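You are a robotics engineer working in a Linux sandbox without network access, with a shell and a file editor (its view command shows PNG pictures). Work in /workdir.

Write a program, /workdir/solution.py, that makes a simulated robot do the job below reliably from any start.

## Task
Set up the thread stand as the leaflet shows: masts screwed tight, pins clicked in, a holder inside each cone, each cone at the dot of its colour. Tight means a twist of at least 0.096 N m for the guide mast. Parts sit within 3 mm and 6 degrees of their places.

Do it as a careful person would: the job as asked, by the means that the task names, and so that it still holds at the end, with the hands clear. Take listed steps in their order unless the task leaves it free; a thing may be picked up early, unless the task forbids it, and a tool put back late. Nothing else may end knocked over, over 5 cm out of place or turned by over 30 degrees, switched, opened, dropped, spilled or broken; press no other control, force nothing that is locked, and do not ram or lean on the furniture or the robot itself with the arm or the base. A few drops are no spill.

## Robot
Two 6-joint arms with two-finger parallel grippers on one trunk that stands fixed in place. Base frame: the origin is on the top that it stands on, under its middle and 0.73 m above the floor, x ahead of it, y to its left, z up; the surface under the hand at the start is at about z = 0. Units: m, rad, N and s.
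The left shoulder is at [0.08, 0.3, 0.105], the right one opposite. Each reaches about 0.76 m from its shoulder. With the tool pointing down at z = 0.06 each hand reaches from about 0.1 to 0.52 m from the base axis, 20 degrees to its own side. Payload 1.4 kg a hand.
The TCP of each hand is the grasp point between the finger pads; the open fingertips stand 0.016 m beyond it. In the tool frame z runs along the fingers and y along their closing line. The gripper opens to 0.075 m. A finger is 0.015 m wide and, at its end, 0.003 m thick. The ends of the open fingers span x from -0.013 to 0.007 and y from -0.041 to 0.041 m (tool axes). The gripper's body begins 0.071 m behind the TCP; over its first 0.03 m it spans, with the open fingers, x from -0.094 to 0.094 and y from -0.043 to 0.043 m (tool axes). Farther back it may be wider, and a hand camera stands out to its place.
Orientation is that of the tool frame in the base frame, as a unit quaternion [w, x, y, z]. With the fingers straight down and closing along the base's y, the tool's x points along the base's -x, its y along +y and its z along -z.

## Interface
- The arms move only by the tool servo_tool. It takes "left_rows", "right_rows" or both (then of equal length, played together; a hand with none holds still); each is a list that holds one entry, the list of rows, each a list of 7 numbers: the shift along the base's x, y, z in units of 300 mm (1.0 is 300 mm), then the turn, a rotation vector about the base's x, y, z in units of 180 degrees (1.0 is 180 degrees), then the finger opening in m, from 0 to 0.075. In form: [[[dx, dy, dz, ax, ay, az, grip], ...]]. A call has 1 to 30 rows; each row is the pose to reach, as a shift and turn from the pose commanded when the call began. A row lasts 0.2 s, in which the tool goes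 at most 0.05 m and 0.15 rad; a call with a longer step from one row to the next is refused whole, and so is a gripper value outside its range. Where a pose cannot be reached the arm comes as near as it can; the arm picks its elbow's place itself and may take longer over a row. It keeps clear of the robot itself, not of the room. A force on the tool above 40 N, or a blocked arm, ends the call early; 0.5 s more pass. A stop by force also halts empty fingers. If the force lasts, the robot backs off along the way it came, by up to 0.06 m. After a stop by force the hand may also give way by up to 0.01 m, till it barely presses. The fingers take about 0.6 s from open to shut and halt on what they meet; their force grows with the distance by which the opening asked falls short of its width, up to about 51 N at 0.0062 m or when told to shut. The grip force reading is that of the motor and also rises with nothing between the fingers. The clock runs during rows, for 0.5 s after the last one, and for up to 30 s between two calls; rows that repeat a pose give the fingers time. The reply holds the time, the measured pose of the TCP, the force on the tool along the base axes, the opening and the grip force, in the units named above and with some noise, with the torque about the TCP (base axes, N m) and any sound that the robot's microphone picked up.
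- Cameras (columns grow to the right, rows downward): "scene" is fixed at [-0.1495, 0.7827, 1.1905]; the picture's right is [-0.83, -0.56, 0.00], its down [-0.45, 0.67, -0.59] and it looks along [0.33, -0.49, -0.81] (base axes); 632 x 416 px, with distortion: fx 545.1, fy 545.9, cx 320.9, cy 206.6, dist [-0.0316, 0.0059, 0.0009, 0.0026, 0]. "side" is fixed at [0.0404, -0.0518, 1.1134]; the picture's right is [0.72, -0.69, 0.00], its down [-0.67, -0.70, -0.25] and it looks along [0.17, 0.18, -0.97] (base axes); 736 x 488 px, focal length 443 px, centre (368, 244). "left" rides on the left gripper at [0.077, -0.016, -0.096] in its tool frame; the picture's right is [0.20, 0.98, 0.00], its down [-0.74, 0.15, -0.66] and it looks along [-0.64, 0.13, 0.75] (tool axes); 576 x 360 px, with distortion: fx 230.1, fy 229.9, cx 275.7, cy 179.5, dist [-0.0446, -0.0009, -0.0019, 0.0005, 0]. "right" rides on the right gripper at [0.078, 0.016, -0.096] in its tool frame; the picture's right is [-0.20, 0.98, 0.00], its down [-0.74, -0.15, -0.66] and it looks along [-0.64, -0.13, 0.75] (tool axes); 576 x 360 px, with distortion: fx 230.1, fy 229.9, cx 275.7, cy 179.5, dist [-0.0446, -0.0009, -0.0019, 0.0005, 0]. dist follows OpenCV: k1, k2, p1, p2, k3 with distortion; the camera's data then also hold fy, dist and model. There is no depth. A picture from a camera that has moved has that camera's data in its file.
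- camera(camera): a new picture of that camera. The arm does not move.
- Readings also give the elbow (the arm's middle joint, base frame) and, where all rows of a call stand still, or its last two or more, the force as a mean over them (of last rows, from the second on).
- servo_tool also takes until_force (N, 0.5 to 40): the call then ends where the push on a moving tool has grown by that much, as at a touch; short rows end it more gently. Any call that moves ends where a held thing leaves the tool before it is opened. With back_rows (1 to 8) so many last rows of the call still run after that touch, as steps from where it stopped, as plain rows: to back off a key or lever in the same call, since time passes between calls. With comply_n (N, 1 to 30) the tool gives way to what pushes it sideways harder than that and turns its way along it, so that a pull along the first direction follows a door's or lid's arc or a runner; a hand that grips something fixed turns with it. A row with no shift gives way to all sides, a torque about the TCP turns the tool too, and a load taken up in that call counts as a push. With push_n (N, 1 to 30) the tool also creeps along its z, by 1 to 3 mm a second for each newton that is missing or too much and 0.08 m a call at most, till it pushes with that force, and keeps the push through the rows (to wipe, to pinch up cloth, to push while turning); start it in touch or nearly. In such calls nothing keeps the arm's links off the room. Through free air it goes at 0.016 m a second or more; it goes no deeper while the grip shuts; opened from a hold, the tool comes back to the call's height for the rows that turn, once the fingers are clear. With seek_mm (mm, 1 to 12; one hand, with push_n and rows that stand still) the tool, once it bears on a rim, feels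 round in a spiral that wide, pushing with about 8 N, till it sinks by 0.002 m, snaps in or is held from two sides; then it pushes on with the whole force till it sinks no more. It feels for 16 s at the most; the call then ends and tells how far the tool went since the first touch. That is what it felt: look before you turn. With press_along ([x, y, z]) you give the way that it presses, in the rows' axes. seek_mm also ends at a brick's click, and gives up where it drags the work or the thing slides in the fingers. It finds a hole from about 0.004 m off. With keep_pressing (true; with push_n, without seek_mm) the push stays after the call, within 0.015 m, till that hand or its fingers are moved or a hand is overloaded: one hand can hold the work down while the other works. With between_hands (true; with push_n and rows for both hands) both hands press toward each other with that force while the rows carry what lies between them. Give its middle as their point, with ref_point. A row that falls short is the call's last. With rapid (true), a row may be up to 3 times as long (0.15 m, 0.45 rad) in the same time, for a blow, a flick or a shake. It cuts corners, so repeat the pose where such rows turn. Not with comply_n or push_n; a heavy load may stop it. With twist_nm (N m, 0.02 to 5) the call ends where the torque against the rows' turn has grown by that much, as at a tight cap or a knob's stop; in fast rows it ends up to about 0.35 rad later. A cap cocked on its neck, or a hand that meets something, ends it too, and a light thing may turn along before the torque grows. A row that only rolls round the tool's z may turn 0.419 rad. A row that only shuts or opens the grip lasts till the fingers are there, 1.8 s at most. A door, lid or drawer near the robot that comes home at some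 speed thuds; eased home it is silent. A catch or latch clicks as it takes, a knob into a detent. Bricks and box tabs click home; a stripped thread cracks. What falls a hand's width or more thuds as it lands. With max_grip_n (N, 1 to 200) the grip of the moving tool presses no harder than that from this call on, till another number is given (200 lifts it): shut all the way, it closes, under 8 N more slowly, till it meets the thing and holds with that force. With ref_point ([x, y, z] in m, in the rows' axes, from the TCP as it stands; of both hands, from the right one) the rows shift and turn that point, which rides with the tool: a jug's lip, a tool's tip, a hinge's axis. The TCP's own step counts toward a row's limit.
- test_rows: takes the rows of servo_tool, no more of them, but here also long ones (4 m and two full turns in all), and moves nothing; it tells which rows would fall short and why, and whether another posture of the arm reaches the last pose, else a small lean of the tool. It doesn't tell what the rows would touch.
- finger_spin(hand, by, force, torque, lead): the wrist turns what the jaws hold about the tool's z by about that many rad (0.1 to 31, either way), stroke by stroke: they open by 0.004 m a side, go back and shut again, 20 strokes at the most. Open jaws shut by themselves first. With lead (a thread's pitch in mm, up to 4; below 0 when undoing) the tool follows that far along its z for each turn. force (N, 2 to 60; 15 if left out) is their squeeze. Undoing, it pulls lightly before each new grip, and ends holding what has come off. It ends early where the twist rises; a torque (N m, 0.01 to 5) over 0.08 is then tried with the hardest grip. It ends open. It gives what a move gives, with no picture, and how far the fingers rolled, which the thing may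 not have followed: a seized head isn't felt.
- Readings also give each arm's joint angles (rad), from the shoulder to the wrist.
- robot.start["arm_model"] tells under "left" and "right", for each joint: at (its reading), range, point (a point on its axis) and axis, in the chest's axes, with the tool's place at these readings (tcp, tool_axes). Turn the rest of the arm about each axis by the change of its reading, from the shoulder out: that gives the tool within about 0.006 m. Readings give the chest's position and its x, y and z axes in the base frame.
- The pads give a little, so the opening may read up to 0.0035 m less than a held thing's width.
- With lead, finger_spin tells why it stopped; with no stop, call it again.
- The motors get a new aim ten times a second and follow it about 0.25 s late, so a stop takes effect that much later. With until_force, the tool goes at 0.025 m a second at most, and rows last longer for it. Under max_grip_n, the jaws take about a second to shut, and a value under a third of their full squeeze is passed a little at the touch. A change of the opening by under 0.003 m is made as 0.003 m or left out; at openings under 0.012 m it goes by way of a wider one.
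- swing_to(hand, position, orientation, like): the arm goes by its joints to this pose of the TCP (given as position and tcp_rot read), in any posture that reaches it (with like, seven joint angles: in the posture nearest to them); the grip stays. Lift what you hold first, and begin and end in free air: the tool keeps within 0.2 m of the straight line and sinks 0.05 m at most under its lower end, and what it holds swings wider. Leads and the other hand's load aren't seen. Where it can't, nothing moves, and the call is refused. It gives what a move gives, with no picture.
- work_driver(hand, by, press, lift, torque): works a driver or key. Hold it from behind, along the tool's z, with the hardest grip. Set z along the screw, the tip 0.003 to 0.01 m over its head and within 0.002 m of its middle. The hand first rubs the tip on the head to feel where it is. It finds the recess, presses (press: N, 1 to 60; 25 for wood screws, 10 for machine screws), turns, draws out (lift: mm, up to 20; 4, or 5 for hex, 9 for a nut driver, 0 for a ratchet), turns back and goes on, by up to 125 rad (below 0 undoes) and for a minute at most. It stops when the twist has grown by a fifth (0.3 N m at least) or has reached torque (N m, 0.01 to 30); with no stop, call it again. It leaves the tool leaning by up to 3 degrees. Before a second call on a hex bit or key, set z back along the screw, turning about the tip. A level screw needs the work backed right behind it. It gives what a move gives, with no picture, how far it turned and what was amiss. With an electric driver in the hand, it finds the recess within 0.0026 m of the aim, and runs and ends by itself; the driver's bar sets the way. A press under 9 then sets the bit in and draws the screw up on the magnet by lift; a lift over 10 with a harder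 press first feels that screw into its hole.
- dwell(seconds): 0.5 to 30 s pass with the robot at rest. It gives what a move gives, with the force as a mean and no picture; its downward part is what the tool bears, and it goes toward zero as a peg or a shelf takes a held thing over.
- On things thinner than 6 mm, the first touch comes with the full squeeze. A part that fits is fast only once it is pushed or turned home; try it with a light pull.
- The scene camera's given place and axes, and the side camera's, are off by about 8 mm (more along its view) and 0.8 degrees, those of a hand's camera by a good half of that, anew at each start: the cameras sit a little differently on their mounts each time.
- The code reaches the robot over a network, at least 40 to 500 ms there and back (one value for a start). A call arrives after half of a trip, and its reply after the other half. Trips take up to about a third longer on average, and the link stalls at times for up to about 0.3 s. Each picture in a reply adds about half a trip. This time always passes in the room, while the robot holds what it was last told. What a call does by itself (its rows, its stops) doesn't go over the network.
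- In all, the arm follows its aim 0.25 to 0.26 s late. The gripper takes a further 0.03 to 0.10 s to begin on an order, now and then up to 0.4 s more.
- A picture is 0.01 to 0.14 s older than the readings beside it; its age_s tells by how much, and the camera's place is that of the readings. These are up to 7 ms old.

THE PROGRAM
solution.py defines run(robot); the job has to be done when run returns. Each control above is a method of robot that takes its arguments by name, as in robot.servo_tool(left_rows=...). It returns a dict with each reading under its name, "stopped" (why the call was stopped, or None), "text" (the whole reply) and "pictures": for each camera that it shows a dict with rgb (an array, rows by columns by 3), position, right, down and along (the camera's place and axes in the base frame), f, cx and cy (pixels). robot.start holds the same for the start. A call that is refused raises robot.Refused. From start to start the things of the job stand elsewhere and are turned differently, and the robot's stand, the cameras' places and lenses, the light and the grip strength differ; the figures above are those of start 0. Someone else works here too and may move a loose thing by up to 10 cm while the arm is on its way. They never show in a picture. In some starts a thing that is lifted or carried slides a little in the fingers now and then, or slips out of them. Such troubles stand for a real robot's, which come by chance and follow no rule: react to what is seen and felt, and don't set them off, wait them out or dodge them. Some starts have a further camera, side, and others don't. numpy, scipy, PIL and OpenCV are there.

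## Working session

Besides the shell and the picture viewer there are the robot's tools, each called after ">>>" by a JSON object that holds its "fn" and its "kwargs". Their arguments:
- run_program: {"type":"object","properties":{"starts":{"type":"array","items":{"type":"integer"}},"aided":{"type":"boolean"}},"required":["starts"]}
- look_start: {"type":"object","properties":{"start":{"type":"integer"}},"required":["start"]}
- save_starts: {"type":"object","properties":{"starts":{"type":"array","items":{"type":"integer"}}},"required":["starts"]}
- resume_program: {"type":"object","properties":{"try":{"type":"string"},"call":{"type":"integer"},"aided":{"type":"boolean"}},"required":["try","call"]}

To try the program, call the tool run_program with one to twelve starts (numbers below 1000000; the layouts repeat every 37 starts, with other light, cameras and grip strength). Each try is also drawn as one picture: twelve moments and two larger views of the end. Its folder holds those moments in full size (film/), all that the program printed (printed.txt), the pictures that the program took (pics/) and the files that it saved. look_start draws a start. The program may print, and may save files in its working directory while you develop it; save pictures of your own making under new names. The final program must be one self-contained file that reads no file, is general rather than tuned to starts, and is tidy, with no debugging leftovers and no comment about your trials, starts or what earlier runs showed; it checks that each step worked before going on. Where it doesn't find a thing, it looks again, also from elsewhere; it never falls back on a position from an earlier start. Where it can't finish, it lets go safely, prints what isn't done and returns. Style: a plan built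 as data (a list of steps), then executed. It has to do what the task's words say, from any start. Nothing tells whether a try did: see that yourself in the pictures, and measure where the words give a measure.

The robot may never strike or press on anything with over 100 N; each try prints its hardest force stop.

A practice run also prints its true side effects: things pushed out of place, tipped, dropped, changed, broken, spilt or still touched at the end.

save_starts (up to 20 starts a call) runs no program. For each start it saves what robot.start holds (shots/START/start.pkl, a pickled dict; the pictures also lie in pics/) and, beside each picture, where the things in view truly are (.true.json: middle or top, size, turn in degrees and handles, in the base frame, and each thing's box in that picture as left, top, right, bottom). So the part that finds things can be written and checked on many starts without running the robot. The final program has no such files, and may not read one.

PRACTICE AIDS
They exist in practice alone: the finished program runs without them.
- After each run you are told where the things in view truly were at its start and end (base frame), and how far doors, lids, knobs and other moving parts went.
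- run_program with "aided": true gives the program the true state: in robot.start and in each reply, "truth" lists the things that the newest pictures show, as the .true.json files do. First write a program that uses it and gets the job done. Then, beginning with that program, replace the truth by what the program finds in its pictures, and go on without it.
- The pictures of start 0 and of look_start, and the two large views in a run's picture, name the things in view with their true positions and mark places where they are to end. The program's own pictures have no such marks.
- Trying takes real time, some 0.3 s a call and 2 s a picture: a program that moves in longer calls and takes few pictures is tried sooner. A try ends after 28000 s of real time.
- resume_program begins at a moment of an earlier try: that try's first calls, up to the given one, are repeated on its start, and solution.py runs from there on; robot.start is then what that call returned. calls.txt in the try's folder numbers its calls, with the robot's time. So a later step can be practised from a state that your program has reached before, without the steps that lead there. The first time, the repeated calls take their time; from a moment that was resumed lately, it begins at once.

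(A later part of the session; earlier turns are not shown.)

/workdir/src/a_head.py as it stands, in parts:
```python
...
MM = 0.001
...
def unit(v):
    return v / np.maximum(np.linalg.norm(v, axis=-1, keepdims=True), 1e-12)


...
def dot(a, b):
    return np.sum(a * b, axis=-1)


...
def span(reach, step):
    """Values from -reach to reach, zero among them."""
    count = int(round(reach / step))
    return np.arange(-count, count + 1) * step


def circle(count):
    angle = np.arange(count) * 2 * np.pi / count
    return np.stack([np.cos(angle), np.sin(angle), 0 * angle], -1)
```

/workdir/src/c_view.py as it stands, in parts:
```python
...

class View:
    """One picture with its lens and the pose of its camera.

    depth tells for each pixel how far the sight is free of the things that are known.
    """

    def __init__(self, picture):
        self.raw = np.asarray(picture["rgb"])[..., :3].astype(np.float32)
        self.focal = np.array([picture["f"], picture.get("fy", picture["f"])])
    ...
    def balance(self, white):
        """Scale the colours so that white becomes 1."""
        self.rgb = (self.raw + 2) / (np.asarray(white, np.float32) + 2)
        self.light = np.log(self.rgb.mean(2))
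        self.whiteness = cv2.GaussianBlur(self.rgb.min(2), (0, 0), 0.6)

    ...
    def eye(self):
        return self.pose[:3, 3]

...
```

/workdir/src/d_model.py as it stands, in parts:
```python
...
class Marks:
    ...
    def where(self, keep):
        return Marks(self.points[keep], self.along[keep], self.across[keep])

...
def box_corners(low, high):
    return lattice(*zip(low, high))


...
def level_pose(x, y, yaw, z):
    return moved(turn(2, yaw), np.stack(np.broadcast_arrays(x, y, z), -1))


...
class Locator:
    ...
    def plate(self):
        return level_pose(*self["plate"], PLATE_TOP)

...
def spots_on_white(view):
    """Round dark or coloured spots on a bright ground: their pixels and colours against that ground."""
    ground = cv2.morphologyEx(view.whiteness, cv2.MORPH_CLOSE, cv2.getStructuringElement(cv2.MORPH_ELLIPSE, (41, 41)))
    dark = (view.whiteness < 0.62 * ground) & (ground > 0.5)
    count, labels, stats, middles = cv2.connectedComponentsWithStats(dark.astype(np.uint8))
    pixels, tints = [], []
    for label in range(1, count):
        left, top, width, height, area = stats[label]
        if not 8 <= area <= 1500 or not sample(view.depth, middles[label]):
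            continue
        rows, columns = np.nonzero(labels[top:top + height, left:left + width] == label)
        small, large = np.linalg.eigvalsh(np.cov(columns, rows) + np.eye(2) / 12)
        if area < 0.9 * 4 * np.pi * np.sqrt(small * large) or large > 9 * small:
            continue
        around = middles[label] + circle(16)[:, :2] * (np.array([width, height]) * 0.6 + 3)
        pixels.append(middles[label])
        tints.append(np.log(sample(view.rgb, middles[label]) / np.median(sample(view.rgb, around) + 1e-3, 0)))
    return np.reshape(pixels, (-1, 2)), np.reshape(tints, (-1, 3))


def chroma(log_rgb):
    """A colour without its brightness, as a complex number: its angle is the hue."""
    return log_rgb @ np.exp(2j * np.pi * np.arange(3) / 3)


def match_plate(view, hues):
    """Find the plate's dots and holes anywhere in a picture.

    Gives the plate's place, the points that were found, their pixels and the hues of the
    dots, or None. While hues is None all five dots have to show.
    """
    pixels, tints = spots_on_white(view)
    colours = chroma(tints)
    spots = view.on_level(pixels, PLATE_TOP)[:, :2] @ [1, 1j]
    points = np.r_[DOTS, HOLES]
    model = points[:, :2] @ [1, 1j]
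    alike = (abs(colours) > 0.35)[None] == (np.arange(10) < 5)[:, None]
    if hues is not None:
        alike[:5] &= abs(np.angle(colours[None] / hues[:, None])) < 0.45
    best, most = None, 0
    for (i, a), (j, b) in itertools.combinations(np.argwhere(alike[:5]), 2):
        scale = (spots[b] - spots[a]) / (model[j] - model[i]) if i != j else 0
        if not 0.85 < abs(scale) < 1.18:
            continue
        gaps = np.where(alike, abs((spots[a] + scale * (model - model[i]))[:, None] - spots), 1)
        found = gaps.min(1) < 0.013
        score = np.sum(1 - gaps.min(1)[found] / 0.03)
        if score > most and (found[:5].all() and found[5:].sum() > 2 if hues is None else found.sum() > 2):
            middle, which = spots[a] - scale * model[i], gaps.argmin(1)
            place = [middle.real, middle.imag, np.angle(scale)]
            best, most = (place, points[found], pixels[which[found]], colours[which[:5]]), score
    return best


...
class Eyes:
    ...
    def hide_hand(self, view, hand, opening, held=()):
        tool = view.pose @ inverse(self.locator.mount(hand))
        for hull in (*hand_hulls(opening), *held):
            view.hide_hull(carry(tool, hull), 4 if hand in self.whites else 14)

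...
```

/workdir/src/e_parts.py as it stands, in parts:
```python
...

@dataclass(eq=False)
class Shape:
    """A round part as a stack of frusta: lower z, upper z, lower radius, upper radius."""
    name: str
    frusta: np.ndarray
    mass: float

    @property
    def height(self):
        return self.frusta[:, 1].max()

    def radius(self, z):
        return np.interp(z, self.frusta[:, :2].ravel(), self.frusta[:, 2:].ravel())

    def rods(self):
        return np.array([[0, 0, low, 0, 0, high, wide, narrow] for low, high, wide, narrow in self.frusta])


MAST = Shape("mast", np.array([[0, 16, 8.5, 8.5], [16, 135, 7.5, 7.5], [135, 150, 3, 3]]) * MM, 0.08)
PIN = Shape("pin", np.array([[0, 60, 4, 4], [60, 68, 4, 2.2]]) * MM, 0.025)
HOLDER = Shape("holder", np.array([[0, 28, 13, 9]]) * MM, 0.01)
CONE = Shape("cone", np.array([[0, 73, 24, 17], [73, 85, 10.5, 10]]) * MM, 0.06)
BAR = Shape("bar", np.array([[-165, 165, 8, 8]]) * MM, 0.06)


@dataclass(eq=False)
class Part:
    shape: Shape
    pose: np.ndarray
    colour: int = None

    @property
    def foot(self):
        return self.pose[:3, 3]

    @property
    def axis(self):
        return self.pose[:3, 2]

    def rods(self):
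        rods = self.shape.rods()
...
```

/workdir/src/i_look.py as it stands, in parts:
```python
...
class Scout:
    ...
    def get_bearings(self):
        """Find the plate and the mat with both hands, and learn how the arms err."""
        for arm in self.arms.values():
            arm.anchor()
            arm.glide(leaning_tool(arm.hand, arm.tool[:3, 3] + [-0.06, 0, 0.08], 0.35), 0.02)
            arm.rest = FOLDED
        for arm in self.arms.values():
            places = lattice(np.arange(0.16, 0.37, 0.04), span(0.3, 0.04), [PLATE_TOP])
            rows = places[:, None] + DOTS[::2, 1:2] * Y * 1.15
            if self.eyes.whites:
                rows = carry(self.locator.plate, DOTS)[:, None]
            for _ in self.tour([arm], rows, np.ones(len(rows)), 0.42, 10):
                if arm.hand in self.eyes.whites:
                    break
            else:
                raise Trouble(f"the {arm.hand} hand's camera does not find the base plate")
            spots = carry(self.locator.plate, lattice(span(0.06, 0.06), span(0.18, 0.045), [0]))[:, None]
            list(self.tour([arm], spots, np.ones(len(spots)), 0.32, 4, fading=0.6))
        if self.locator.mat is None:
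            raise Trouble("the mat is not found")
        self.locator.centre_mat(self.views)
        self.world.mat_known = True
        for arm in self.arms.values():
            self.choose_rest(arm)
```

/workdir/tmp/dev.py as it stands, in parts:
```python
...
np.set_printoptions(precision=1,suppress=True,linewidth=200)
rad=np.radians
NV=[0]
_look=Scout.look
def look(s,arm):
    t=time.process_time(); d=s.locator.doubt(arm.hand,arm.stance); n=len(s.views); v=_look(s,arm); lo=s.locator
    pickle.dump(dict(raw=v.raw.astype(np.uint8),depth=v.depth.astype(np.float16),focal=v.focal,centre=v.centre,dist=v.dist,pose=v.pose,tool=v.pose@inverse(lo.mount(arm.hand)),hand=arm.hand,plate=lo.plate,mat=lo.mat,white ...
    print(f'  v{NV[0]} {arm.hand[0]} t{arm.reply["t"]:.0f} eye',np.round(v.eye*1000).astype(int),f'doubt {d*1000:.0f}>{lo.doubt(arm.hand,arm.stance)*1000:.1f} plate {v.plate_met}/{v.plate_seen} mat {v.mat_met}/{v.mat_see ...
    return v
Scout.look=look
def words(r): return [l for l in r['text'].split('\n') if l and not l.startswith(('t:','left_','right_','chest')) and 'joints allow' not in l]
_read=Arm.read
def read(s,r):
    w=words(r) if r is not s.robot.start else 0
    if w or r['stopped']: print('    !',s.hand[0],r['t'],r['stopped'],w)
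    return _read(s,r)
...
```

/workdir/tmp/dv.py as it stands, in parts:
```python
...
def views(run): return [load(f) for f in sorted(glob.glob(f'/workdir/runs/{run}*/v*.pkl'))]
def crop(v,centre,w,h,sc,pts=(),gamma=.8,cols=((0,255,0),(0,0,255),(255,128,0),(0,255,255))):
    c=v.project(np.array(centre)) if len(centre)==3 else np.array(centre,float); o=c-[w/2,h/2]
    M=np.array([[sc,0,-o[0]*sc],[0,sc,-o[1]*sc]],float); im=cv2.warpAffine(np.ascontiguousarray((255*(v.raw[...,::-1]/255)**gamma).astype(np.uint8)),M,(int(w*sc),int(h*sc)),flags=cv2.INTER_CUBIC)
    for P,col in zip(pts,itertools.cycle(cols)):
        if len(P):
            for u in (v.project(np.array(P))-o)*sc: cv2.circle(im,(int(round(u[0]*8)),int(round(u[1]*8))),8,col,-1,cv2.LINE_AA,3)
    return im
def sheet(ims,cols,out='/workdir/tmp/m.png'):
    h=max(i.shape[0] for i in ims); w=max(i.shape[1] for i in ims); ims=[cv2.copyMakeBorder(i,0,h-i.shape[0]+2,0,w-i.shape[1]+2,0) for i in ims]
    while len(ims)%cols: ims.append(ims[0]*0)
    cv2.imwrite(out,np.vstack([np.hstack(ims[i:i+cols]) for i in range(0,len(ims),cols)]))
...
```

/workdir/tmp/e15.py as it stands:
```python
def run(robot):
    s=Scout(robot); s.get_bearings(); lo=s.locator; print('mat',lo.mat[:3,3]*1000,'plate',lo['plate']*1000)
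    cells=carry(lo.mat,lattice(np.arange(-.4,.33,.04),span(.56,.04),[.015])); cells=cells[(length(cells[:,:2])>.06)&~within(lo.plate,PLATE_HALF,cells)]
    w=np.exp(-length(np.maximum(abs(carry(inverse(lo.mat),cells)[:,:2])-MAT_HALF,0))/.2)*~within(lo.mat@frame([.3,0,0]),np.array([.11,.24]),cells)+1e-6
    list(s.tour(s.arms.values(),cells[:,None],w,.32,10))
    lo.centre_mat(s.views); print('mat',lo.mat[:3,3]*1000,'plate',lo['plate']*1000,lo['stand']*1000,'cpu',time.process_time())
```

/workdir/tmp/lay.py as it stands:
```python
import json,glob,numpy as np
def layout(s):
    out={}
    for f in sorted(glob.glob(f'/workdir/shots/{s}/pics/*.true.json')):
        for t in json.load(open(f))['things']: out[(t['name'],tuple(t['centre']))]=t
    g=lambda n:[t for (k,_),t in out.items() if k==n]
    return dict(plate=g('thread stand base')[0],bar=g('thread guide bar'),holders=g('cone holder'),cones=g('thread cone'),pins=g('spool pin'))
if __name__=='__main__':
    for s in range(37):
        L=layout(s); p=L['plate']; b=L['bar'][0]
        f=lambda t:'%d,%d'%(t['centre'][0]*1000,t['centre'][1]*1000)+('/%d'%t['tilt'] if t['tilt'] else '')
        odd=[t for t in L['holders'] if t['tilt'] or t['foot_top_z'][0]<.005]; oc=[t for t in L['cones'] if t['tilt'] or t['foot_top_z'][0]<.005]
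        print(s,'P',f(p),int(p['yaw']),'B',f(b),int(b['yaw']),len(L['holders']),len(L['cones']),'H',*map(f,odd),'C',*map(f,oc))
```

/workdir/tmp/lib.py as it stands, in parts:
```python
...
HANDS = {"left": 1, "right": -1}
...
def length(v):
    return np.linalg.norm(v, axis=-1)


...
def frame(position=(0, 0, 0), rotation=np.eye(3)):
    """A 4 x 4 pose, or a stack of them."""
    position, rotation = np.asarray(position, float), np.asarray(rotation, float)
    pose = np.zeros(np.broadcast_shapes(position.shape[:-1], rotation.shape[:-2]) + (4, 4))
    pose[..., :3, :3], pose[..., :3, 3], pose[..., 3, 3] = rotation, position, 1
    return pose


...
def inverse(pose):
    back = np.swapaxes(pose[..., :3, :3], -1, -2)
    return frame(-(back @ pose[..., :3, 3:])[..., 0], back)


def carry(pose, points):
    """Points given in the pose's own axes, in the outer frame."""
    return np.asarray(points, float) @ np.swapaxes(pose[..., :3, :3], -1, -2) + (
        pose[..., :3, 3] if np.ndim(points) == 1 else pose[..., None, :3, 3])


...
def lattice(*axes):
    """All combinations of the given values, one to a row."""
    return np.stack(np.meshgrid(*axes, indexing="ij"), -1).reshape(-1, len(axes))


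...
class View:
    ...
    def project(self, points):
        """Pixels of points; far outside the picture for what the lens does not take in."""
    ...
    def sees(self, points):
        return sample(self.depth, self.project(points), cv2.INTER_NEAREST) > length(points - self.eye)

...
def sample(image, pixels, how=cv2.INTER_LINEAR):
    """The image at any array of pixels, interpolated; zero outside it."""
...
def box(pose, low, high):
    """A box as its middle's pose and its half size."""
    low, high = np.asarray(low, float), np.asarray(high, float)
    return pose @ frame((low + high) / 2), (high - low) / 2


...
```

View /workdir/tmp/m.png

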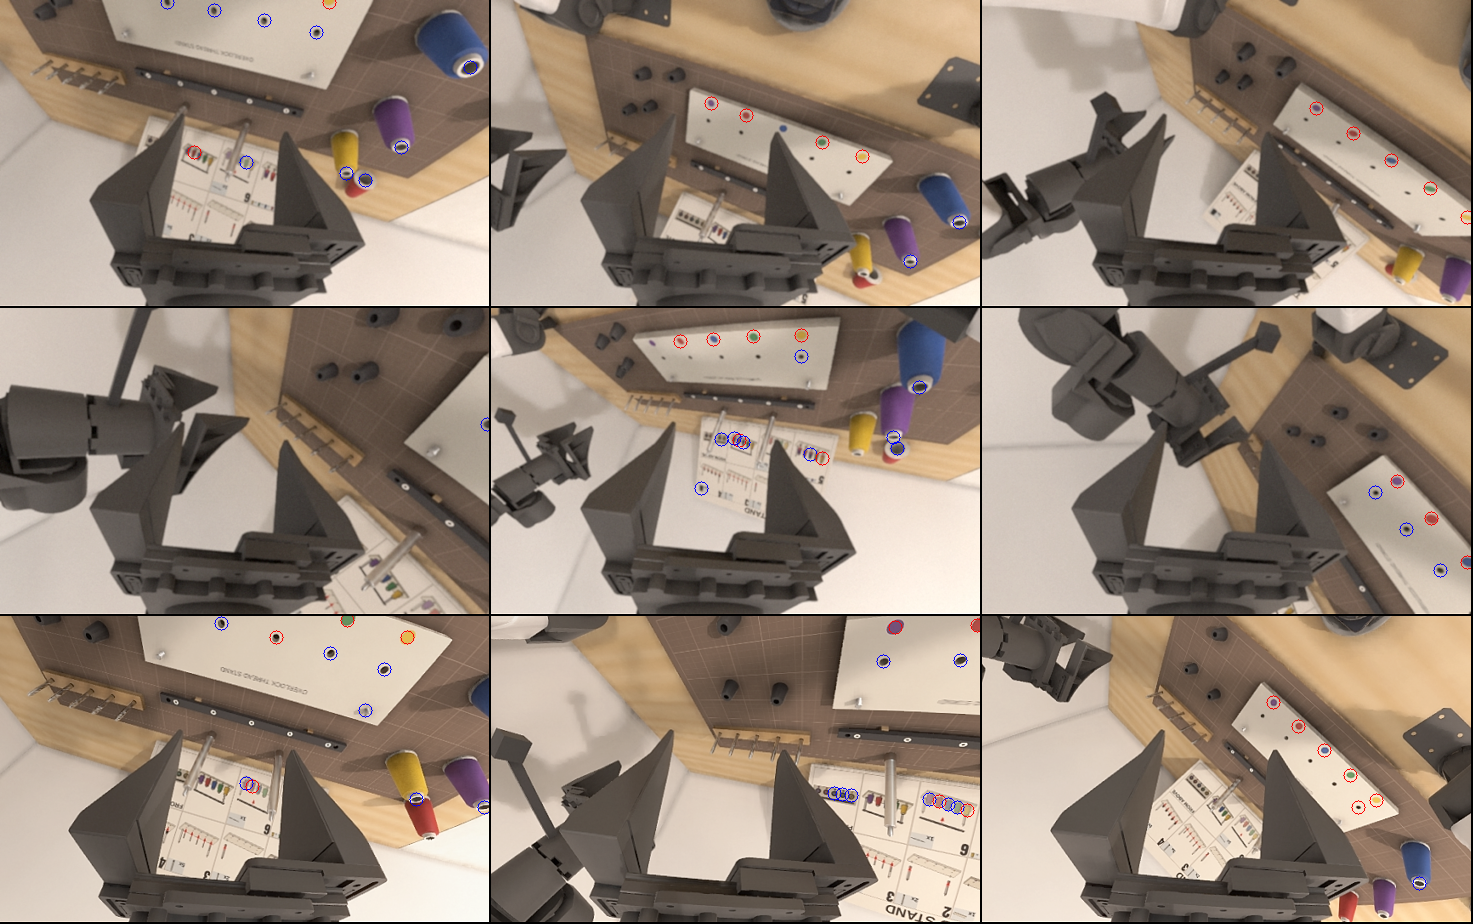

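```bash
cd /workdir && python3 - <<'E'
def sub(f,a,b):
    s=open(f).read(); assert s.count(a)>=1,(f,a); open(f,'w').write(s.replace(a,b))
f='src/d_model.py'
sub(f,'if not 8 <= area','if not 4 <= area')
sub(f,'view.whiteness < 0.62 * ground','view.whiteness < 0.68 * ground')
sub(f,'''    alike = (abs(colours) > 0.35)[None] == (np.arange(10) < 5)[:, None]
''','''    alike = (abs(colours) > 0.3)[None] | (np.arange(10) >= 5)[:, None]
''')
sub(f,'found[5:].sum() > 2 if','found[5:].sum() > 1 if')
sub(f,'4 if hand in self.whites else 14','4 if hand in self.whites else 8')
sub('src/i_look.py','0.42, 10)','0.45, 16)')
f='tmp/dev.py'
s=open(f).read(); s=s.replace("rad=np.radians\n","rad=np.radians\nimport builtins\ndef log(*a):\n    with open('log.txt','a') as f: builtins.print(*a,file=f)\n").replace("    print(f'  v","    log(f'  v").replace("print('    !'","log('    !'").replace("and 'joints allow' not in l","and 'joints allow' not in l and 'stops so far' not in l"); open(f,'w').write(s)
E
cat >> tmp/dv.py <<'E'
import lay,re
def truth(run,V=None):
    """true things in the run's world frame: name, centre, tilt, yaw"""
    V=V or views(run); s=int(re.search(r'start(\d+)',glob.glob(f'/workdir/runs/{run}*')[0])[1]); L=lay.layout(s%37); v=V[-1]; b=L['bar'][0]; p=L['plate']
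    M=level_pose(*b['centre'][:2],np.radians(b['yaw']+90),.009)@frame([-.06,0,0])
    k=carry(inverse(v.mat),v.plate[:3,3])-carry(inverse(M),np.array(p['centre'])); mat=v.mat@frame(np.r_[np.round(k[:2]/.05)*.05,0]); T=mat@inverse(M)
    out=[(n[:-1],carry(T,np.array(t['centre'])),t['tilt']) for n in('holders','cones') for t in L[n]]
    out+=[('mast',carry(mat,np.array([.125,y,.075])),0) for y in(-.07,.07)]+[('pin',carry(mat,np.array([.09,-.225-.045*k,.034])),0) for k in range(5)]+[('bar',carry(mat,np.array([.06,0,.012])),0)]
    return out,mat
E
./build.sh tmp/dev.py tmp/e15.py; cd tmp; cat > p1.py <<'E'
from dv import *
for run in ('028_start0','028_start8','028_start19'):
    V=views(run); T,mat=truth(run,V); d=V[-1].dots; print(run,'dots',np.degrees(np.angle(d)),abs(d)*100)
    for h in HANDS:
        W=[v for v in V if v.ok and v.hand==h]; print(' ',h,'white',W[0].white)
        pts={f'{n}{i}':[p] for i,(n,p,t) in enumerate(T) if n=='cone'}; pts['holder']=[p for n,p,t in T if n=='holder']; pts['bar']=[T[-1][1]+Y*y for y in(-.1,-.035,.035,.1)]
        pts['mat']=carry(mat,lattice([-.14,0.02,.15],[-.41,-.2,.21],[0])); pts['wood']=carry(mat,lattice([-.2,.2],[-.3,0.3,.48],[-.009]))
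        for k,P in pts.items():
            P=np.array(P); c=np.concatenate([np.log(sample(cv2.blur(v.rgb,(3,3)),v.project(P[v.sees(P)&(length(P-v.eye)<.5)]))) for v in W])
            if len(c)>1: z=chroma(c); f=lambda x:np.round(np.percentile(x,[15,50,85])).astype(int); m=np.median(z.real)+1j*np.median(z.imag); print('    ',k,len(c),'hue',f(np.degrees(np.angle(z/m)+np.angle(m))),'sat',f(abs(z)*100),'light',f(c.mean(1)*100))
E
python3 p1.py
```

```text
028_start0 dots [ -85.4   -1.3 -141.5  137.5   51.6] [59.2 98.  85.4 49.  99.3]
  left white [195.4 178.6 160. ]
     cone5 2 hue [40 45 50] sat [ 27  70 113] light [-66 -45 -24]
     cone6 2 hue [135 136 136] sat [54 54 54] light [-113  -92  -72]
     cone7 4 hue [-143 -136  -42] sat [22 62 85] light [-169 -123 -111]
     cone8 3 hue [0 0 1] sat [106 107 107] light [-88 -87 -85]
     cone9 4 hue [-84 -81 -10] sat [40 57 60] light [-249 -103  -86]
     holder 7 hue [-115 -113  -96] sat [4 6 7] light [-140 -133 -125]
     bar 13 hue [-120 -112 -108] sat [5 6 7] light [-135 -129 -125]
     mat 18 hue [19 20 23] sat [19 20 22] light [-114  -83  -75]
     wood 6 hue [37 39 39] sat [28 30 31] light [-16 -10  -3]
  right white [210.3 189.2 172.8]
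     cone5 2 hue [51 52 52] sat [136 137 138] light [-109 -102  -95]
     cone7 3 hue [-142 -142 -141] sat [87 87 88] light [-150 -148 -142]
     cone9 4 hue [-83 -82 -81] sat [62 63 63] light [-136 -123 -116]
     holder 15 hue [-118  -99  -37] sat [4 6 7] light [-187 -169 -143]
     bar 19 hue [-119 -107  -95] sat [4 5 6] light [-156 -151 -141]
     mat 27 hue [19 21 23] sat [19 21 23] light [-139 -110 -103]
     wood 6 hue [36 37 38] sat [28 37 39] light [-80 -58 -44]
028_start8 dots [ -85.     0.4 -141.6  139.    53. ] [ 55.   93.9  85.2  52.6 119.6]
  left white [217.3 198.  175.9]
     cone5 5 hue [47 53 53] sat [ 71 123 125] light [-118  -66  -53]
     cone6 2 hue [134 135 136] sat [54 54 54] light [-141 -130 -119]
     cone7 5 hue [-143 -143 -141] sat [76 90 92] light [-135 -109  -92]
     cone9 3 hue [-86 -85 -85] sat [61 62 62] light [-108  -95  -86]
     holder 5 hue [-131 -127  -59] sat [3 5 7] light [-168 -143 -140]
     bar 16 hue [-129 -113  -89] sat [4 5 6] light [-148 -142 -129]
     mat 18 hue [21 23 54] sat [ 1 21 22] light [-97 -86 -12]
     wood 6 hue [37 38 39] sat [27 28 34] light [-29 -18 -15]
  right white [228.7 211.2 191.4]
     cone5 3 hue [51 52 52] sat [126 127 128] light [-110  -97  -95]
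     holder 14 hue [-128 -102  -37] sat [3 5 8] light [-215 -181 -166]
     bar 22 hue [-126 -119 -111] sat [5 6 7] light [-148 -136 -120]
     mat 27 hue [13 22 23] sat [11 20 21] light [-129 -111  -87]
     wood 5 hue [37 38 38] sat [38 39 39] light [-78 -74 -70]
028_start19 dots [ -84.9    0.1 -141.5  137.7   52.2] [ 60.5  99.3  83.7  49.8 115.7]
  left white [207.  188.7 166. ]
     cone5 5 hue [51 52 53] sat [121 127 135] light [-104  -70  -47]
     cone7 2 hue [-148 -145 -142] sat [21 46 72] light [-113  -62  -11]
     cone8 2 hue [0 2 3] sat [110 114 118] light [-151 -124  -98]
     cone9 4 hue [-84 -80 -76] sat [59 61 64] light [-128 -103  -75]
     holder 10 hue [-70 -60  -7] sat [4 4 7] light [-171 -154 -134]
     bar 16 hue [-103  -98  -63] sat [5 5 6] light [-130 -125 -122]
     mat 25 hue [19 20 21] sat [21 23 24] light [-102  -84  -71]
     wood 9 hue [37 38 39] sat [28 33 38] light [-37 -33 -14]
  right white [195.7 162.6 134.4]
     holder 11 hue [-108  -31  -11] sat [3 4 5] light [-179 -161 -147]
     bar 22 hue [-110 -100  -84] sat [2 4 5] light [-138 -126 -112]
     mat 31 hue [19 22 24] sat [21 23 24] light [-105  -90  -78]
     wood 6 hue [38 39 40] sat [38 38 39] light [-44 -37 -33]
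```

```bash
cd /workdir && python3 - <<'E'
f='src/e_parts.py'; s=open(f).read()
a=s.index('@dataclass(eq=False)\nclass Shape'); b=s.index('@dataclass(eq=False)\nclass Part')
s=s[:a]+'''@dataclass(eq=False)
class Shape:
    """A round part as a stack of frusta: lower z, upper z, lower radius, upper radius.

    drawn: the frusta whose outline shows in a picture. finish: "dark", "coloured" or "shiny".
    """
    name: str
    finish: str
    mass: float
    frusta: np.ndarray
    drawn: np.ndarray

    @property
    def height(self):
        return self.frusta[:, 1].max()

    @property
    def middle(self):
        return Z * self.height / 2

    def radius(self, z):
        return np.interp(z, self.frusta[:, :2].ravel(), self.frusta[:, 2:].ravel())

    def rods(self):
        return np.array([[0, 0, low, 0, 0, high, wide, narrow] for low, high, wide, narrow in self.frusta])

    def hulls(self):
        return [np.r_[circle(12) * wide + Z * low, circle(12) * narrow + Z * high] for low, high, wide, narrow in self.frusta]

    def outline(self, eyes):
        """For eyes in the part's frame: runs of three points on the outline, each point with
        the piece of line that it stands for and a direction that leads out of the part."""
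        toward, away, level = np.arctan2(eyes[:, 1:2], eyes[:, :1]), length(eyes[:, None, :2]), eyes[:, 2:]
        pieces = []
        for low, high, wide, narrow in self.drawn:
            slope = (narrow - wide) / (high - low)
            half = np.arccos(np.clip((wide + slope * (level - low)) / away, -1, 1))
            count = 3 * int(np.ceil((high - low) / 0.022))
            z = (low + (np.arange(count) + 0.5) / count * (high - low))[:, None]
            for side in (-1, 1):
                out = radial(toward + side * half)
                pieces.append((out * (wide + slope * (z - low)) + z * Z, (out * slope + Z) * (high - low) / count, out))
            count = 6 if wide > 8 * MM else 3
            for z, radius, way in ((low, wide, -1), (high, narrow, 1)):
                capped = (level - z) * way > 0
                arc = np.where(capped, np.pi - half, half)
                out = radial(toward + np.pi * capped + arc * (2 * np.arange(count) + 1 - count) / count)
                pieces.append((out * radius + z * Z, np.cross(Z, out) * radius * 2 * arc[..., None] / count, out + way * Z))
        return [np.concatenate(column, 1) for column in zip(*(np.broadcast_arrays(*piece) for piece in pieces))]


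class BarShape(Shape):
    """The guide bar, a flat box."""
    half = np.array([0.165, 0.008, 0.004])

    def rods(self):
        return np.array([[-self.half[0], 0, self.half[2], self.half[0], 0, self.half[2], 8.5 * MM, 8.5 * MM]])

    def hulls(self):
        return [box_corners(self.half * [low, -1, 0], self.half * [low + 0.25, 1, 2]) for low in np.arange(-1, 1, 0.25)]

    def outline(self, eyes):
        pieces = []
        for along, count in enumerate((24, 3)):
            steps = (2 * np.arange(count)[:, None] + 1 - count) / count * np.eye(3)[along]
            for side, level in itertools.product((-1, 1), repeat=2):
                faces = np.array([np.eye(3)[1 - along] * side, Z * level])
                facing = (eyes - self.middle) @ faces.T > abs(faces) @ self.half
                shows = (facing[:, 0] != facing[:, 1])[:, None, None]
                piece = np.eye(3)[along] * 2 * self.half / count * (1, 5)[along]
                pieces.append(((steps + faces.sum(0)) * self.half + self.middle, piece * shows, faces.sum(0)))
        return [np.concatenate(column, 1) for column in zip(*(np.broadcast_arrays(*piece) for piece in pieces))]


def millimetres(*rows):
    return np.array(rows) * MM


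MAST = Shape("mast", "shiny", 0.08, millimetres([0, 16, 8.5, 8.5], [16, 135, 7.5, 7.5], [135, 150, 3, 3]),
             millimetres([0, 135, 7.6, 7.5], [135, 150, 3, 3]))
PIN = Shape("pin", "shiny", 0.025, millimetres([0, 60, 4, 4], [60, 68, 4, 2.2]), millimetres([0, 66, 3.9, 3.9]))
HOLDER = Shape("holder", "dark", 0.01, millimetres([0, 28, 13, 9]), millimetres([0, 28, 13, 9]))
CONE = Shape("cone", "coloured", 0.06, millimetres([0, 73, 24, 17], [73, 85, 10.5, 10]), millimetres([4, 73, 23.8, 17]))
BAR = BarShape("bar", "dark", 0.06, millimetres([0, 8, 8, 8]), None)


'''+s[b:]
s+='''# ---------------------------------------------------------------- parts in pictures

def likeness(view, colour):
    """How much each pixel is like thread of this colour, or with None like dark plastic."""
    if colour not in view.likenesses:
        tint = cv2.GaussianBlur(view.tint, (0, 0), 0.8) @ [1, 1j]
        if colour is None:
            like = np.clip((0.21 - abs(tint + 0.03)) / 0.13, 0, 1) * np.clip((-0.75 - view.light) / 0.4, 0, 1)
        else:
            like = np.clip(2 * (tint / colour).real - 3 * abs((tint / colour).imag) - 0.4, 0, 1)
        view.likenesses[colour] = like.astype(np.float32)
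    return view.likenesses[colour]


def evidence(view, shape, colour, poses, blur=1.2):
    """For each pose: the pixels of its outline that the picture bears out, that are in sight, and all.

    The picture is probed blur pixels inside and outside the outline.
    """
    eyes = carry(inverse(poses), view.eye)
    points, pieces, outward = shape.outline(eyes)
    sights = points - eyes[:, None]
    distance = length(sights)
    across = np.cross(pieces, sights) * (view.focal[0] / distance ** 2)[..., None]
    weight = length(across)
    step = unit(across) * (np.sign(dot(across, outward)) * blur * distance / view.focal[0])[..., None]
    inner, outer = view.project(carry(poses, points - step)), view.project(carry(poses, points + step))
    seen = np.minimum(*(sample(view.depth, pixels, cv2.INTER_NEAREST) for pixels in (inner, outer))) > distance
    image = view.log_rgb if shape.finish == "shiny" else likeness(view, colour)[..., None]
    steps = (sample(image, inner) - sample(image, outer)).reshape(len(poses), -1, 3, image.shape[2]).mean(2)
    if shape.finish == "shiny":
        fit = 1 - np.exp(-length(steps - 0.6 * steps.mean(-1, keepdims=True)) / 0.09)
    else:
        fit = steps[..., 0]
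    runs = weight.reshape(len(poses), -1, 3).sum(2)
    in_sight = runs * seen.reshape(len(poses), -1, 3).all(2)
    return np.array([(fit * in_sight).sum(1), in_sight.sum(1), runs.sum(1)])


'''
open(f,'w').write(s)
def sub(f,a,b):
    s=open(f).read(); assert s.count(a)>=1,(f,a); open(f,'w').write(s.replace(a,b))
sub('src/a_head.py','''def circle(count):
    angle = np.arange(count) * 2 * np.pi / count
    return np.stack([np.cos(angle), np.sin(angle), 0 * angle], -1)
''','''def radial(angle):
    return np.stack([np.cos(angle), np.sin(angle), 0 * angle], -1)


def circle(count):
    return radial(np.arange(count) * 2 * np.pi / count)
''')
sub('src/c_view.py','''        self.light = np.log(self.rgb.mean(2))
''','''        self.light, self.log_rgb = np.log(self.rgb.mean(2)), np.log(self.rgb)
        self.tint = np.stack([chroma(self.log_rgb).real, chroma(self.log_rgb).imag], -1)
        self.likenesses = {}
''')
s=open('src/d_model.py').read(); a=s.index('def chroma'); b=s.index('def match_plate'); ch=s[a:b]; open('src/d_model.py','w').write(s[:a]+s[b:])
sub('src/c_view.py','class View:',ch+'class View:')
E
./build.sh tmp/dev.py tmp/e15.py; cd tmp; cat > p2.py <<'E'
from dv import *
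ims=[]
for run in ('028_start0','028_start8','028_start19'):
    V=views(run); T,mat=truth(run,V); V=[v for v in V if v.ok]
    for sh in (MAST,PIN):
        t=time.time(); xs,ys=np.arange(0.0,.2,.003),span(.45,.003); P=mat@frame(lattice(xs,ys,[0])); E=0
        for v in V:
            m=carry(P,sh.middle); k=v.sees(m)&(length(m-v.eye)<.45); e=np.zeros((3,len(P)))
            if k.any(): e[:,k]=evidence(v,sh,None,P[k],1.5)
            E=E+e
        S=(E[0]/(E[1]+150)).reshape(len(xs),len(ys)); print(run,sh.name,'%.1fs'%(time.time()-t),end=' ')
        pk=np.argwhere((S==cv2.dilate(S,np.ones((7,7))))); pk=pk[np.argsort(-S[tuple(pk.T)])][:9]; print(*['(%d,%d) %.2f'%(xs[i]*1000,ys[j]*1000,S[i,j]) for i,j in pk])
        ims.append(cv2.resize(cv2.applyColorMap(np.clip(S*330,0,255).astype(np.uint8),cv2.COLORMAP_INFERNO),None,fx=2,fy=2,interpolation=0))
sheet(ims,2)
E
python3 p2.py
```

```text
028_start0 mast 1.9s (126,69) 0.66 (126,-69) 0.64 (3,273) 0.51 (90,267) 0.51 (120,-54) 0.49 (102,249) 0.49 (15,276) 0.48 (87,246) 0.48 (117,246) 0.47
028_start0 pin 0.8s (120,72) 0.53 (120,-69) 0.53 (81,264) 0.53 (99,240) 0.52 (0,300) 0.50 (30,279) 0.47 (60,69) 0.47 (27,303) 0.46 (60,135) 0.45
028_start8 mast 1.6s (123,-72) 0.68 (126,87) 0.57 (87,216) 0.56 (120,66) 0.56 (105,210) 0.54 (72,-66) 0.49 (81,-216) 0.49 (57,-51) 0.48 (198,-3) 0.47
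028_start8 pin 0.8s (90,-270) 0.55 (93,237) 0.55 (90,-225) 0.53 (84,213) 0.52 (120,210) 0.52 (60,-69) 0.52 (126,-69) 0.51 (60,69) 0.49 (132,78) 0.47
028_start19 mast 1.8s (126,69) 0.71 (126,-69) 0.69 (81,-63) 0.52 (33,264) 0.51 (57,-225) 0.49 (18,360) 0.49 (72,63) 0.49 (159,66) 0.48 (48,-63) 0.48
028_start19 pin 0.9s (90,-225) 0.60 (120,-69) 0.59 (132,-72) 0.58 (129,72) 0.56 (51,255) 0.53 (93,-270) 0.52 (93,-408) 0.49 (60,69) 0.48 (60,-138) 0.47
```

View /workdir/tmp/m.png

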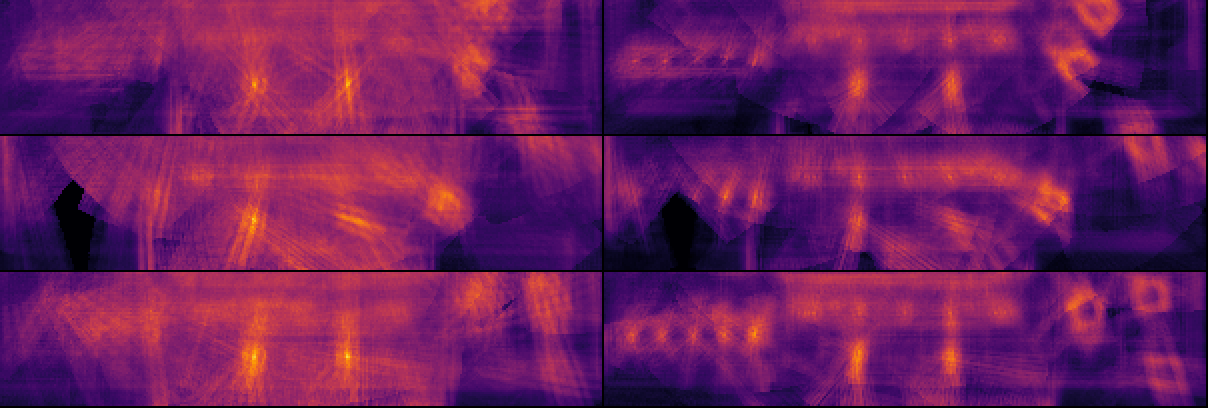

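```bash
cd /workdir/tmp; cat > p3.py <<'E'
from dv import *
ims=[]
for run in ('028_start0','028_start8','028_start19'):
    V=views(run); T,mat=truth(run,V); V=[v for v in V if v.ok]
    for p,n in ((T[10][1],3),(T[14][1],3)):
        W=sorted([v for v in V if v.sees(p)],key=lambda v:length(v.eye-p))[:n]
        ims+=[crop(v,p,120,120,2.05) for v in W]; ims+=[ims[0]*0]*(n-len(W)); print([int(length(v.eye-p)*1000) for v in W])
sheet(ims,6)
E
python3 p3.py
```

```text
[359, 360, 370]
[276, 339, 452]
[284, 292, 313]
[381, 445, 471]
[311, 339, 344]
[278, 377, 382]
```

View /workdir/tmp/m.png

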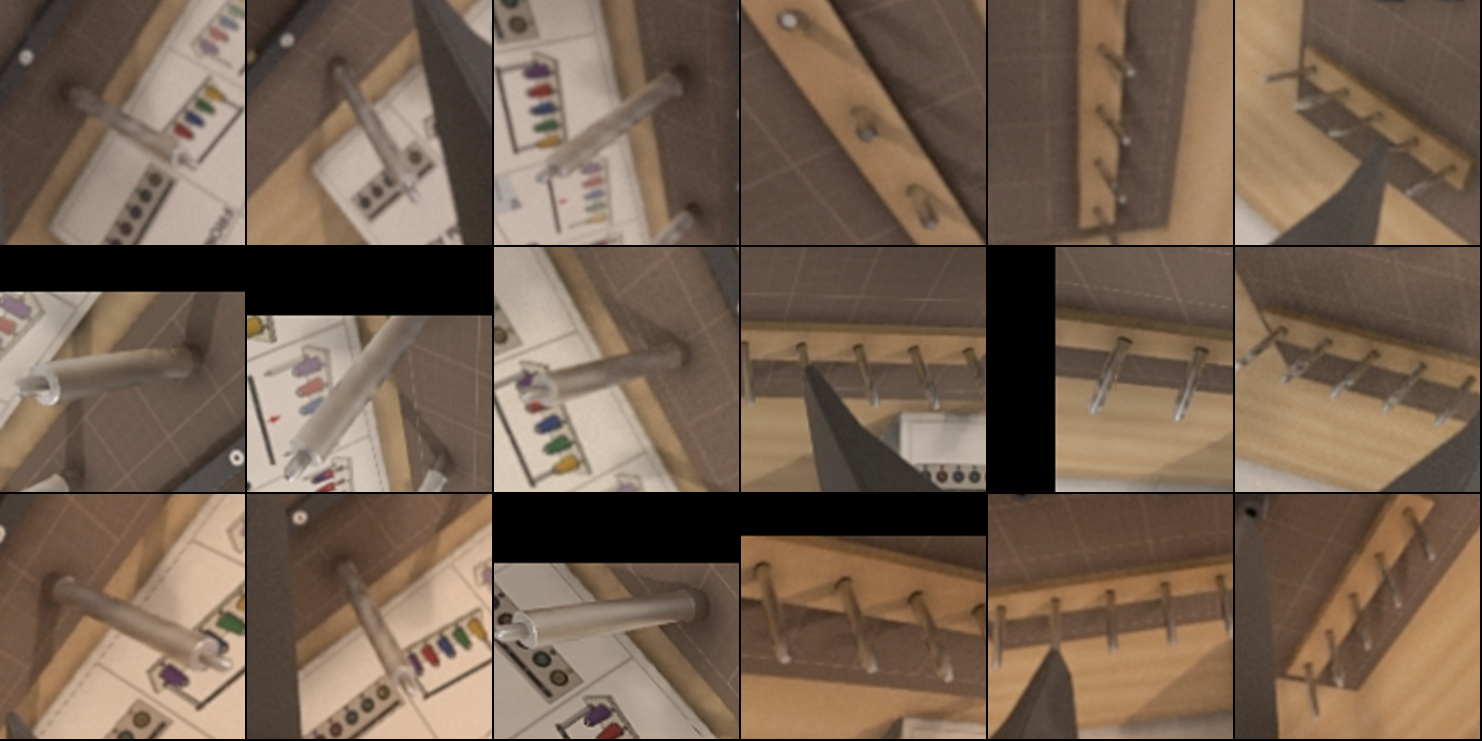

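```bash
cd /workdir/tmp; cat > p4.py <<'E'
from dv import *
def raw(view,shape,poses,blur):
    eyes = carry(inverse(poses), view.eye); points, pieces, outward = shape.outline(eyes); sights = points - eyes[:, None]; distance = length(sights)
    across = np.cross(pieces, sights) * (view.focal[0] / distance ** 2)[..., None]; weight = length(across)
    step = unit(across) * (np.sign(dot(across, outward)) * blur * distance / view.focal[0])[..., None]
    inner, outer = view.project(carry(poses, points - step)), view.project(carry(poses, points + step))
    seen = np.minimum(*(sample(view.depth, p, cv2.INTER_NEAREST) for p in (inner, outer))) > distance
    n=len(poses); return sample(view.log_rgb,inner).reshape(n,-1,3,3),sample(view.log_rgb,outer).reshape(n,-1,3,3),weight.reshape(n,-1,3).sum(2)*seen.reshape(n,-1,3).all(2)
nrm=lambda s,k=.6:length(s-k*s.mean(-1,keepdims=True))
def variants(I,O,nside):
    d=nrm((I-O).mean(2)); curve=nrm(I[:,:,0]+I[:,:,2]-2*I[:,:,1]); slope=nrm(I[:,:,0]-I[:,:,2]); sat=abs(chroma(I.mean(2))); lum=I.mean((2,3))
    metal=np.clip((.42-sat)/.12,0,1)*np.clip((lum+1.7)/.3,0,1)
    out={}
    sg=d*d/(d*d+.08**2); out['sig']=sg
    out['smooth']=sg*np.exp(-(curve/.2)**2-(slope/.35)**2)*metal
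    out['rel']=d*d/(d*d+.06**2+.5*curve**2+.3*slope**2)*metal
    da=nrm(I-O).min(2); out['min']=da*da/(da*da+.06**2)*metal
    out['minrel']=da*da/(da*da+.05**2+.3*curve**2+.15*slope**2)*metal
    for k in('smooth','rel','minrel'):
        f=out[k].copy(); g=np.sqrt(f[:,:nside]*f[:,nside:2*nside]); f[:,:nside]=g; f[:,nside:2*nside]=g; out[k+'2']=f
    return out
for run in ('028_start0','028_start8','028_start19'):
    V=views(run); T,mat=truth(run,V); V=[v for v in V if v.ok]
    for sh,ns in ((MAST,7),(PIN,3)):
        G=lattice(np.arange(0.05,.17,.002),span(.44,.002) if sh is MAST else np.arange(-.44,-.15,.002),[0]); P=mat@frame(G); E={}; W=np.zeros(len(P))
        true=np.array([carry(inverse(mat),p)[:2] for n,p,t in T if n==sh.name]); dd=length(G[:,None,:2]-true)
        for v in V:
            m=carry(P,sh.middle); k=v.sees(m)&(length(m-v.eye)<.45)
            if k.any():
                I,O,w=raw(v,sh,P[k],1.3); W[k]+=w.sum(1)
                for n,f in variants(I,O,ns).items(): E.setdefault(n,np.zeros(len(P)))[k]+=(f*w).sum(1)
        print(run,sh.name)
        for n,e in E.items():
            S=e/(W+100); print('   %-8s'%n,'true',*['%.2f(%.0f)'%(S[m].max(),dd[m,j][S[m].argmax()]*1000) for j in range(len(true)) for m in [dd[:,j]<.012]],'false %.2f'%S[dd.min(1)>.025].max())
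E
python3 p4.py
```

```text
028_start0 mast
   sig      true 0.61(1) 0.66(1) false 0.47
   smooth   true 0.41(1) 0.42(1) false 0.30
   rel      true 0.49(1) 0.51(1) false 0.34
   min      true 0.54(1) 0.61(1) false 0.35
   minrel   true 0.43(1) 0.47(1) false 0.29
   smooth2  true 0.39(1) 0.40(1) false 0.28
   rel2     true 0.45(1) 0.49(1) false 0.32
   minrel2  true 0.39(1) 0.46(1) false 0.26
028_start0 pin
   sig      true 0.49(2) 0.42(6) 0.39(1) 0.48(0) 0.45(1) false 0.32
   smooth   true 0.19(2) 0.11(4) 0.10(10) 0.15(10) 0.16(11) false 0.20
   rel      true 0.22(2) 0.15(4) 0.12(1) 0.17(10) 0.18(11) false 0.23
   min      true 0.27(4) 0.20(4) 0.17(1) 0.20(0) 0.24(1) false 0.22
   minrel   true 0.21(4) 0.16(0) 0.12(1) 0.15(0) 0.17(1) false 0.19
   smooth2  true 0.14(2) 0.08(4) 0.09(10) 0.13(10) 0.14(11) false 0.19
   rel2     true 0.16(2) 0.11(0) 0.10(10) 0.16(10) 0.17(11) false 0.22
   minrel2  true 0.15(4) 0.13(0) 0.10(1) 0.13(0) 0.14(1) false 0.18
028_start8 mast
   sig      true 0.68(1) 0.52(3) false 0.51
   smooth   true 0.42(1) 0.37(3) false 0.29
   rel      true 0.53(1) 0.44(3) false 0.35
   min      true 0.59(1) 0.49(8) false 0.41
   minrel   true 0.47(1) 0.39(8) false 0.31
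   smooth2  true 0.40(1) 0.36(3) false 0.28
   rel2     true 0.51(1) 0.42(3) false 0.34
   minrel2  true 0.44(1) 0.36(8) false 0.28
028_start8 pin
   sig      true 0.56(1) 0.56(0) 0.42(1) 0.25(4) 0.40(1) false 0.36
   smooth   true 0.20(1) 0.20(2) 0.18(4) 0.12(8) 0.20(6) false 0.22
   rel      true 0.26(1) 0.25(2) 0.22(4) 0.13(8) 0.22(6) false 0.25
   min      true 0.35(2) 0.38(3) 0.30(4) 0.13(10) 0.29(1) false 0.26
   minrel   true 0.26(6) 0.26(0) 0.23(1) 0.10(4) 0.24(1) false 0.22
   smooth2  true 0.15(1) 0.14(9) 0.12(4) 0.09(9) 0.16(2) false 0.21
   rel2     true 0.18(7) 0.18(7) 0.17(4) 0.10(9) 0.19(2) false 0.24
   minrel2  true 0.17(3) 0.18(0) 0.18(5) 0.08(2) 0.20(2) false 0.19
028_start19 mast
   sig      true 0.68(1) 0.70(1) false 0.50
   smooth   true 0.45(1) 0.45(1) false 0.32
   rel      true 0.57(1) 0.57(1) false 0.39
   min      true 0.63(1) 0.64(1) false 0.45
   minrel   true 0.51(1) 0.52(1) false 0.37
   smooth2  true 0.44(1) 0.44(1) false 0.26
   rel2     true 0.55(1) 0.56(1) false 0.31
   minrel2  true 0.50(1) 0.50(1) false 0.28
028_start19 pin
   sig      true 0.61(2) 0.51(4) 0.46(4) 0.46(6) 0.48(4) false 0.41
   smooth   true 0.19(2) 0.17(10) 0.15(5) 0.16(8) 0.19(9) false 0.21
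   rel      true 0.26(2) 0.22(10) 0.18(5) 0.19(4) 0.23(4) false 0.25
   min      true 0.35(2) 0.29(2) 0.24(4) 0.23(6) 0.29(5) false 0.27
   minrel   true 0.24(2) 0.20(2) 0.17(1) 0.18(2) 0.20(5) false 0.23
   smooth2  true 0.14(3) 0.14(10) 0.12(10) 0.13(10) 0.17(9) false 0.16
   rel2     true 0.18(3) 0.18(10) 0.14(10) 0.16(2) 0.20(9) false 0.19
   minrel2  true 0.19(1) 0.16(10) 0.13(4) 0.14(2) 0.18(7) false 0.17
```

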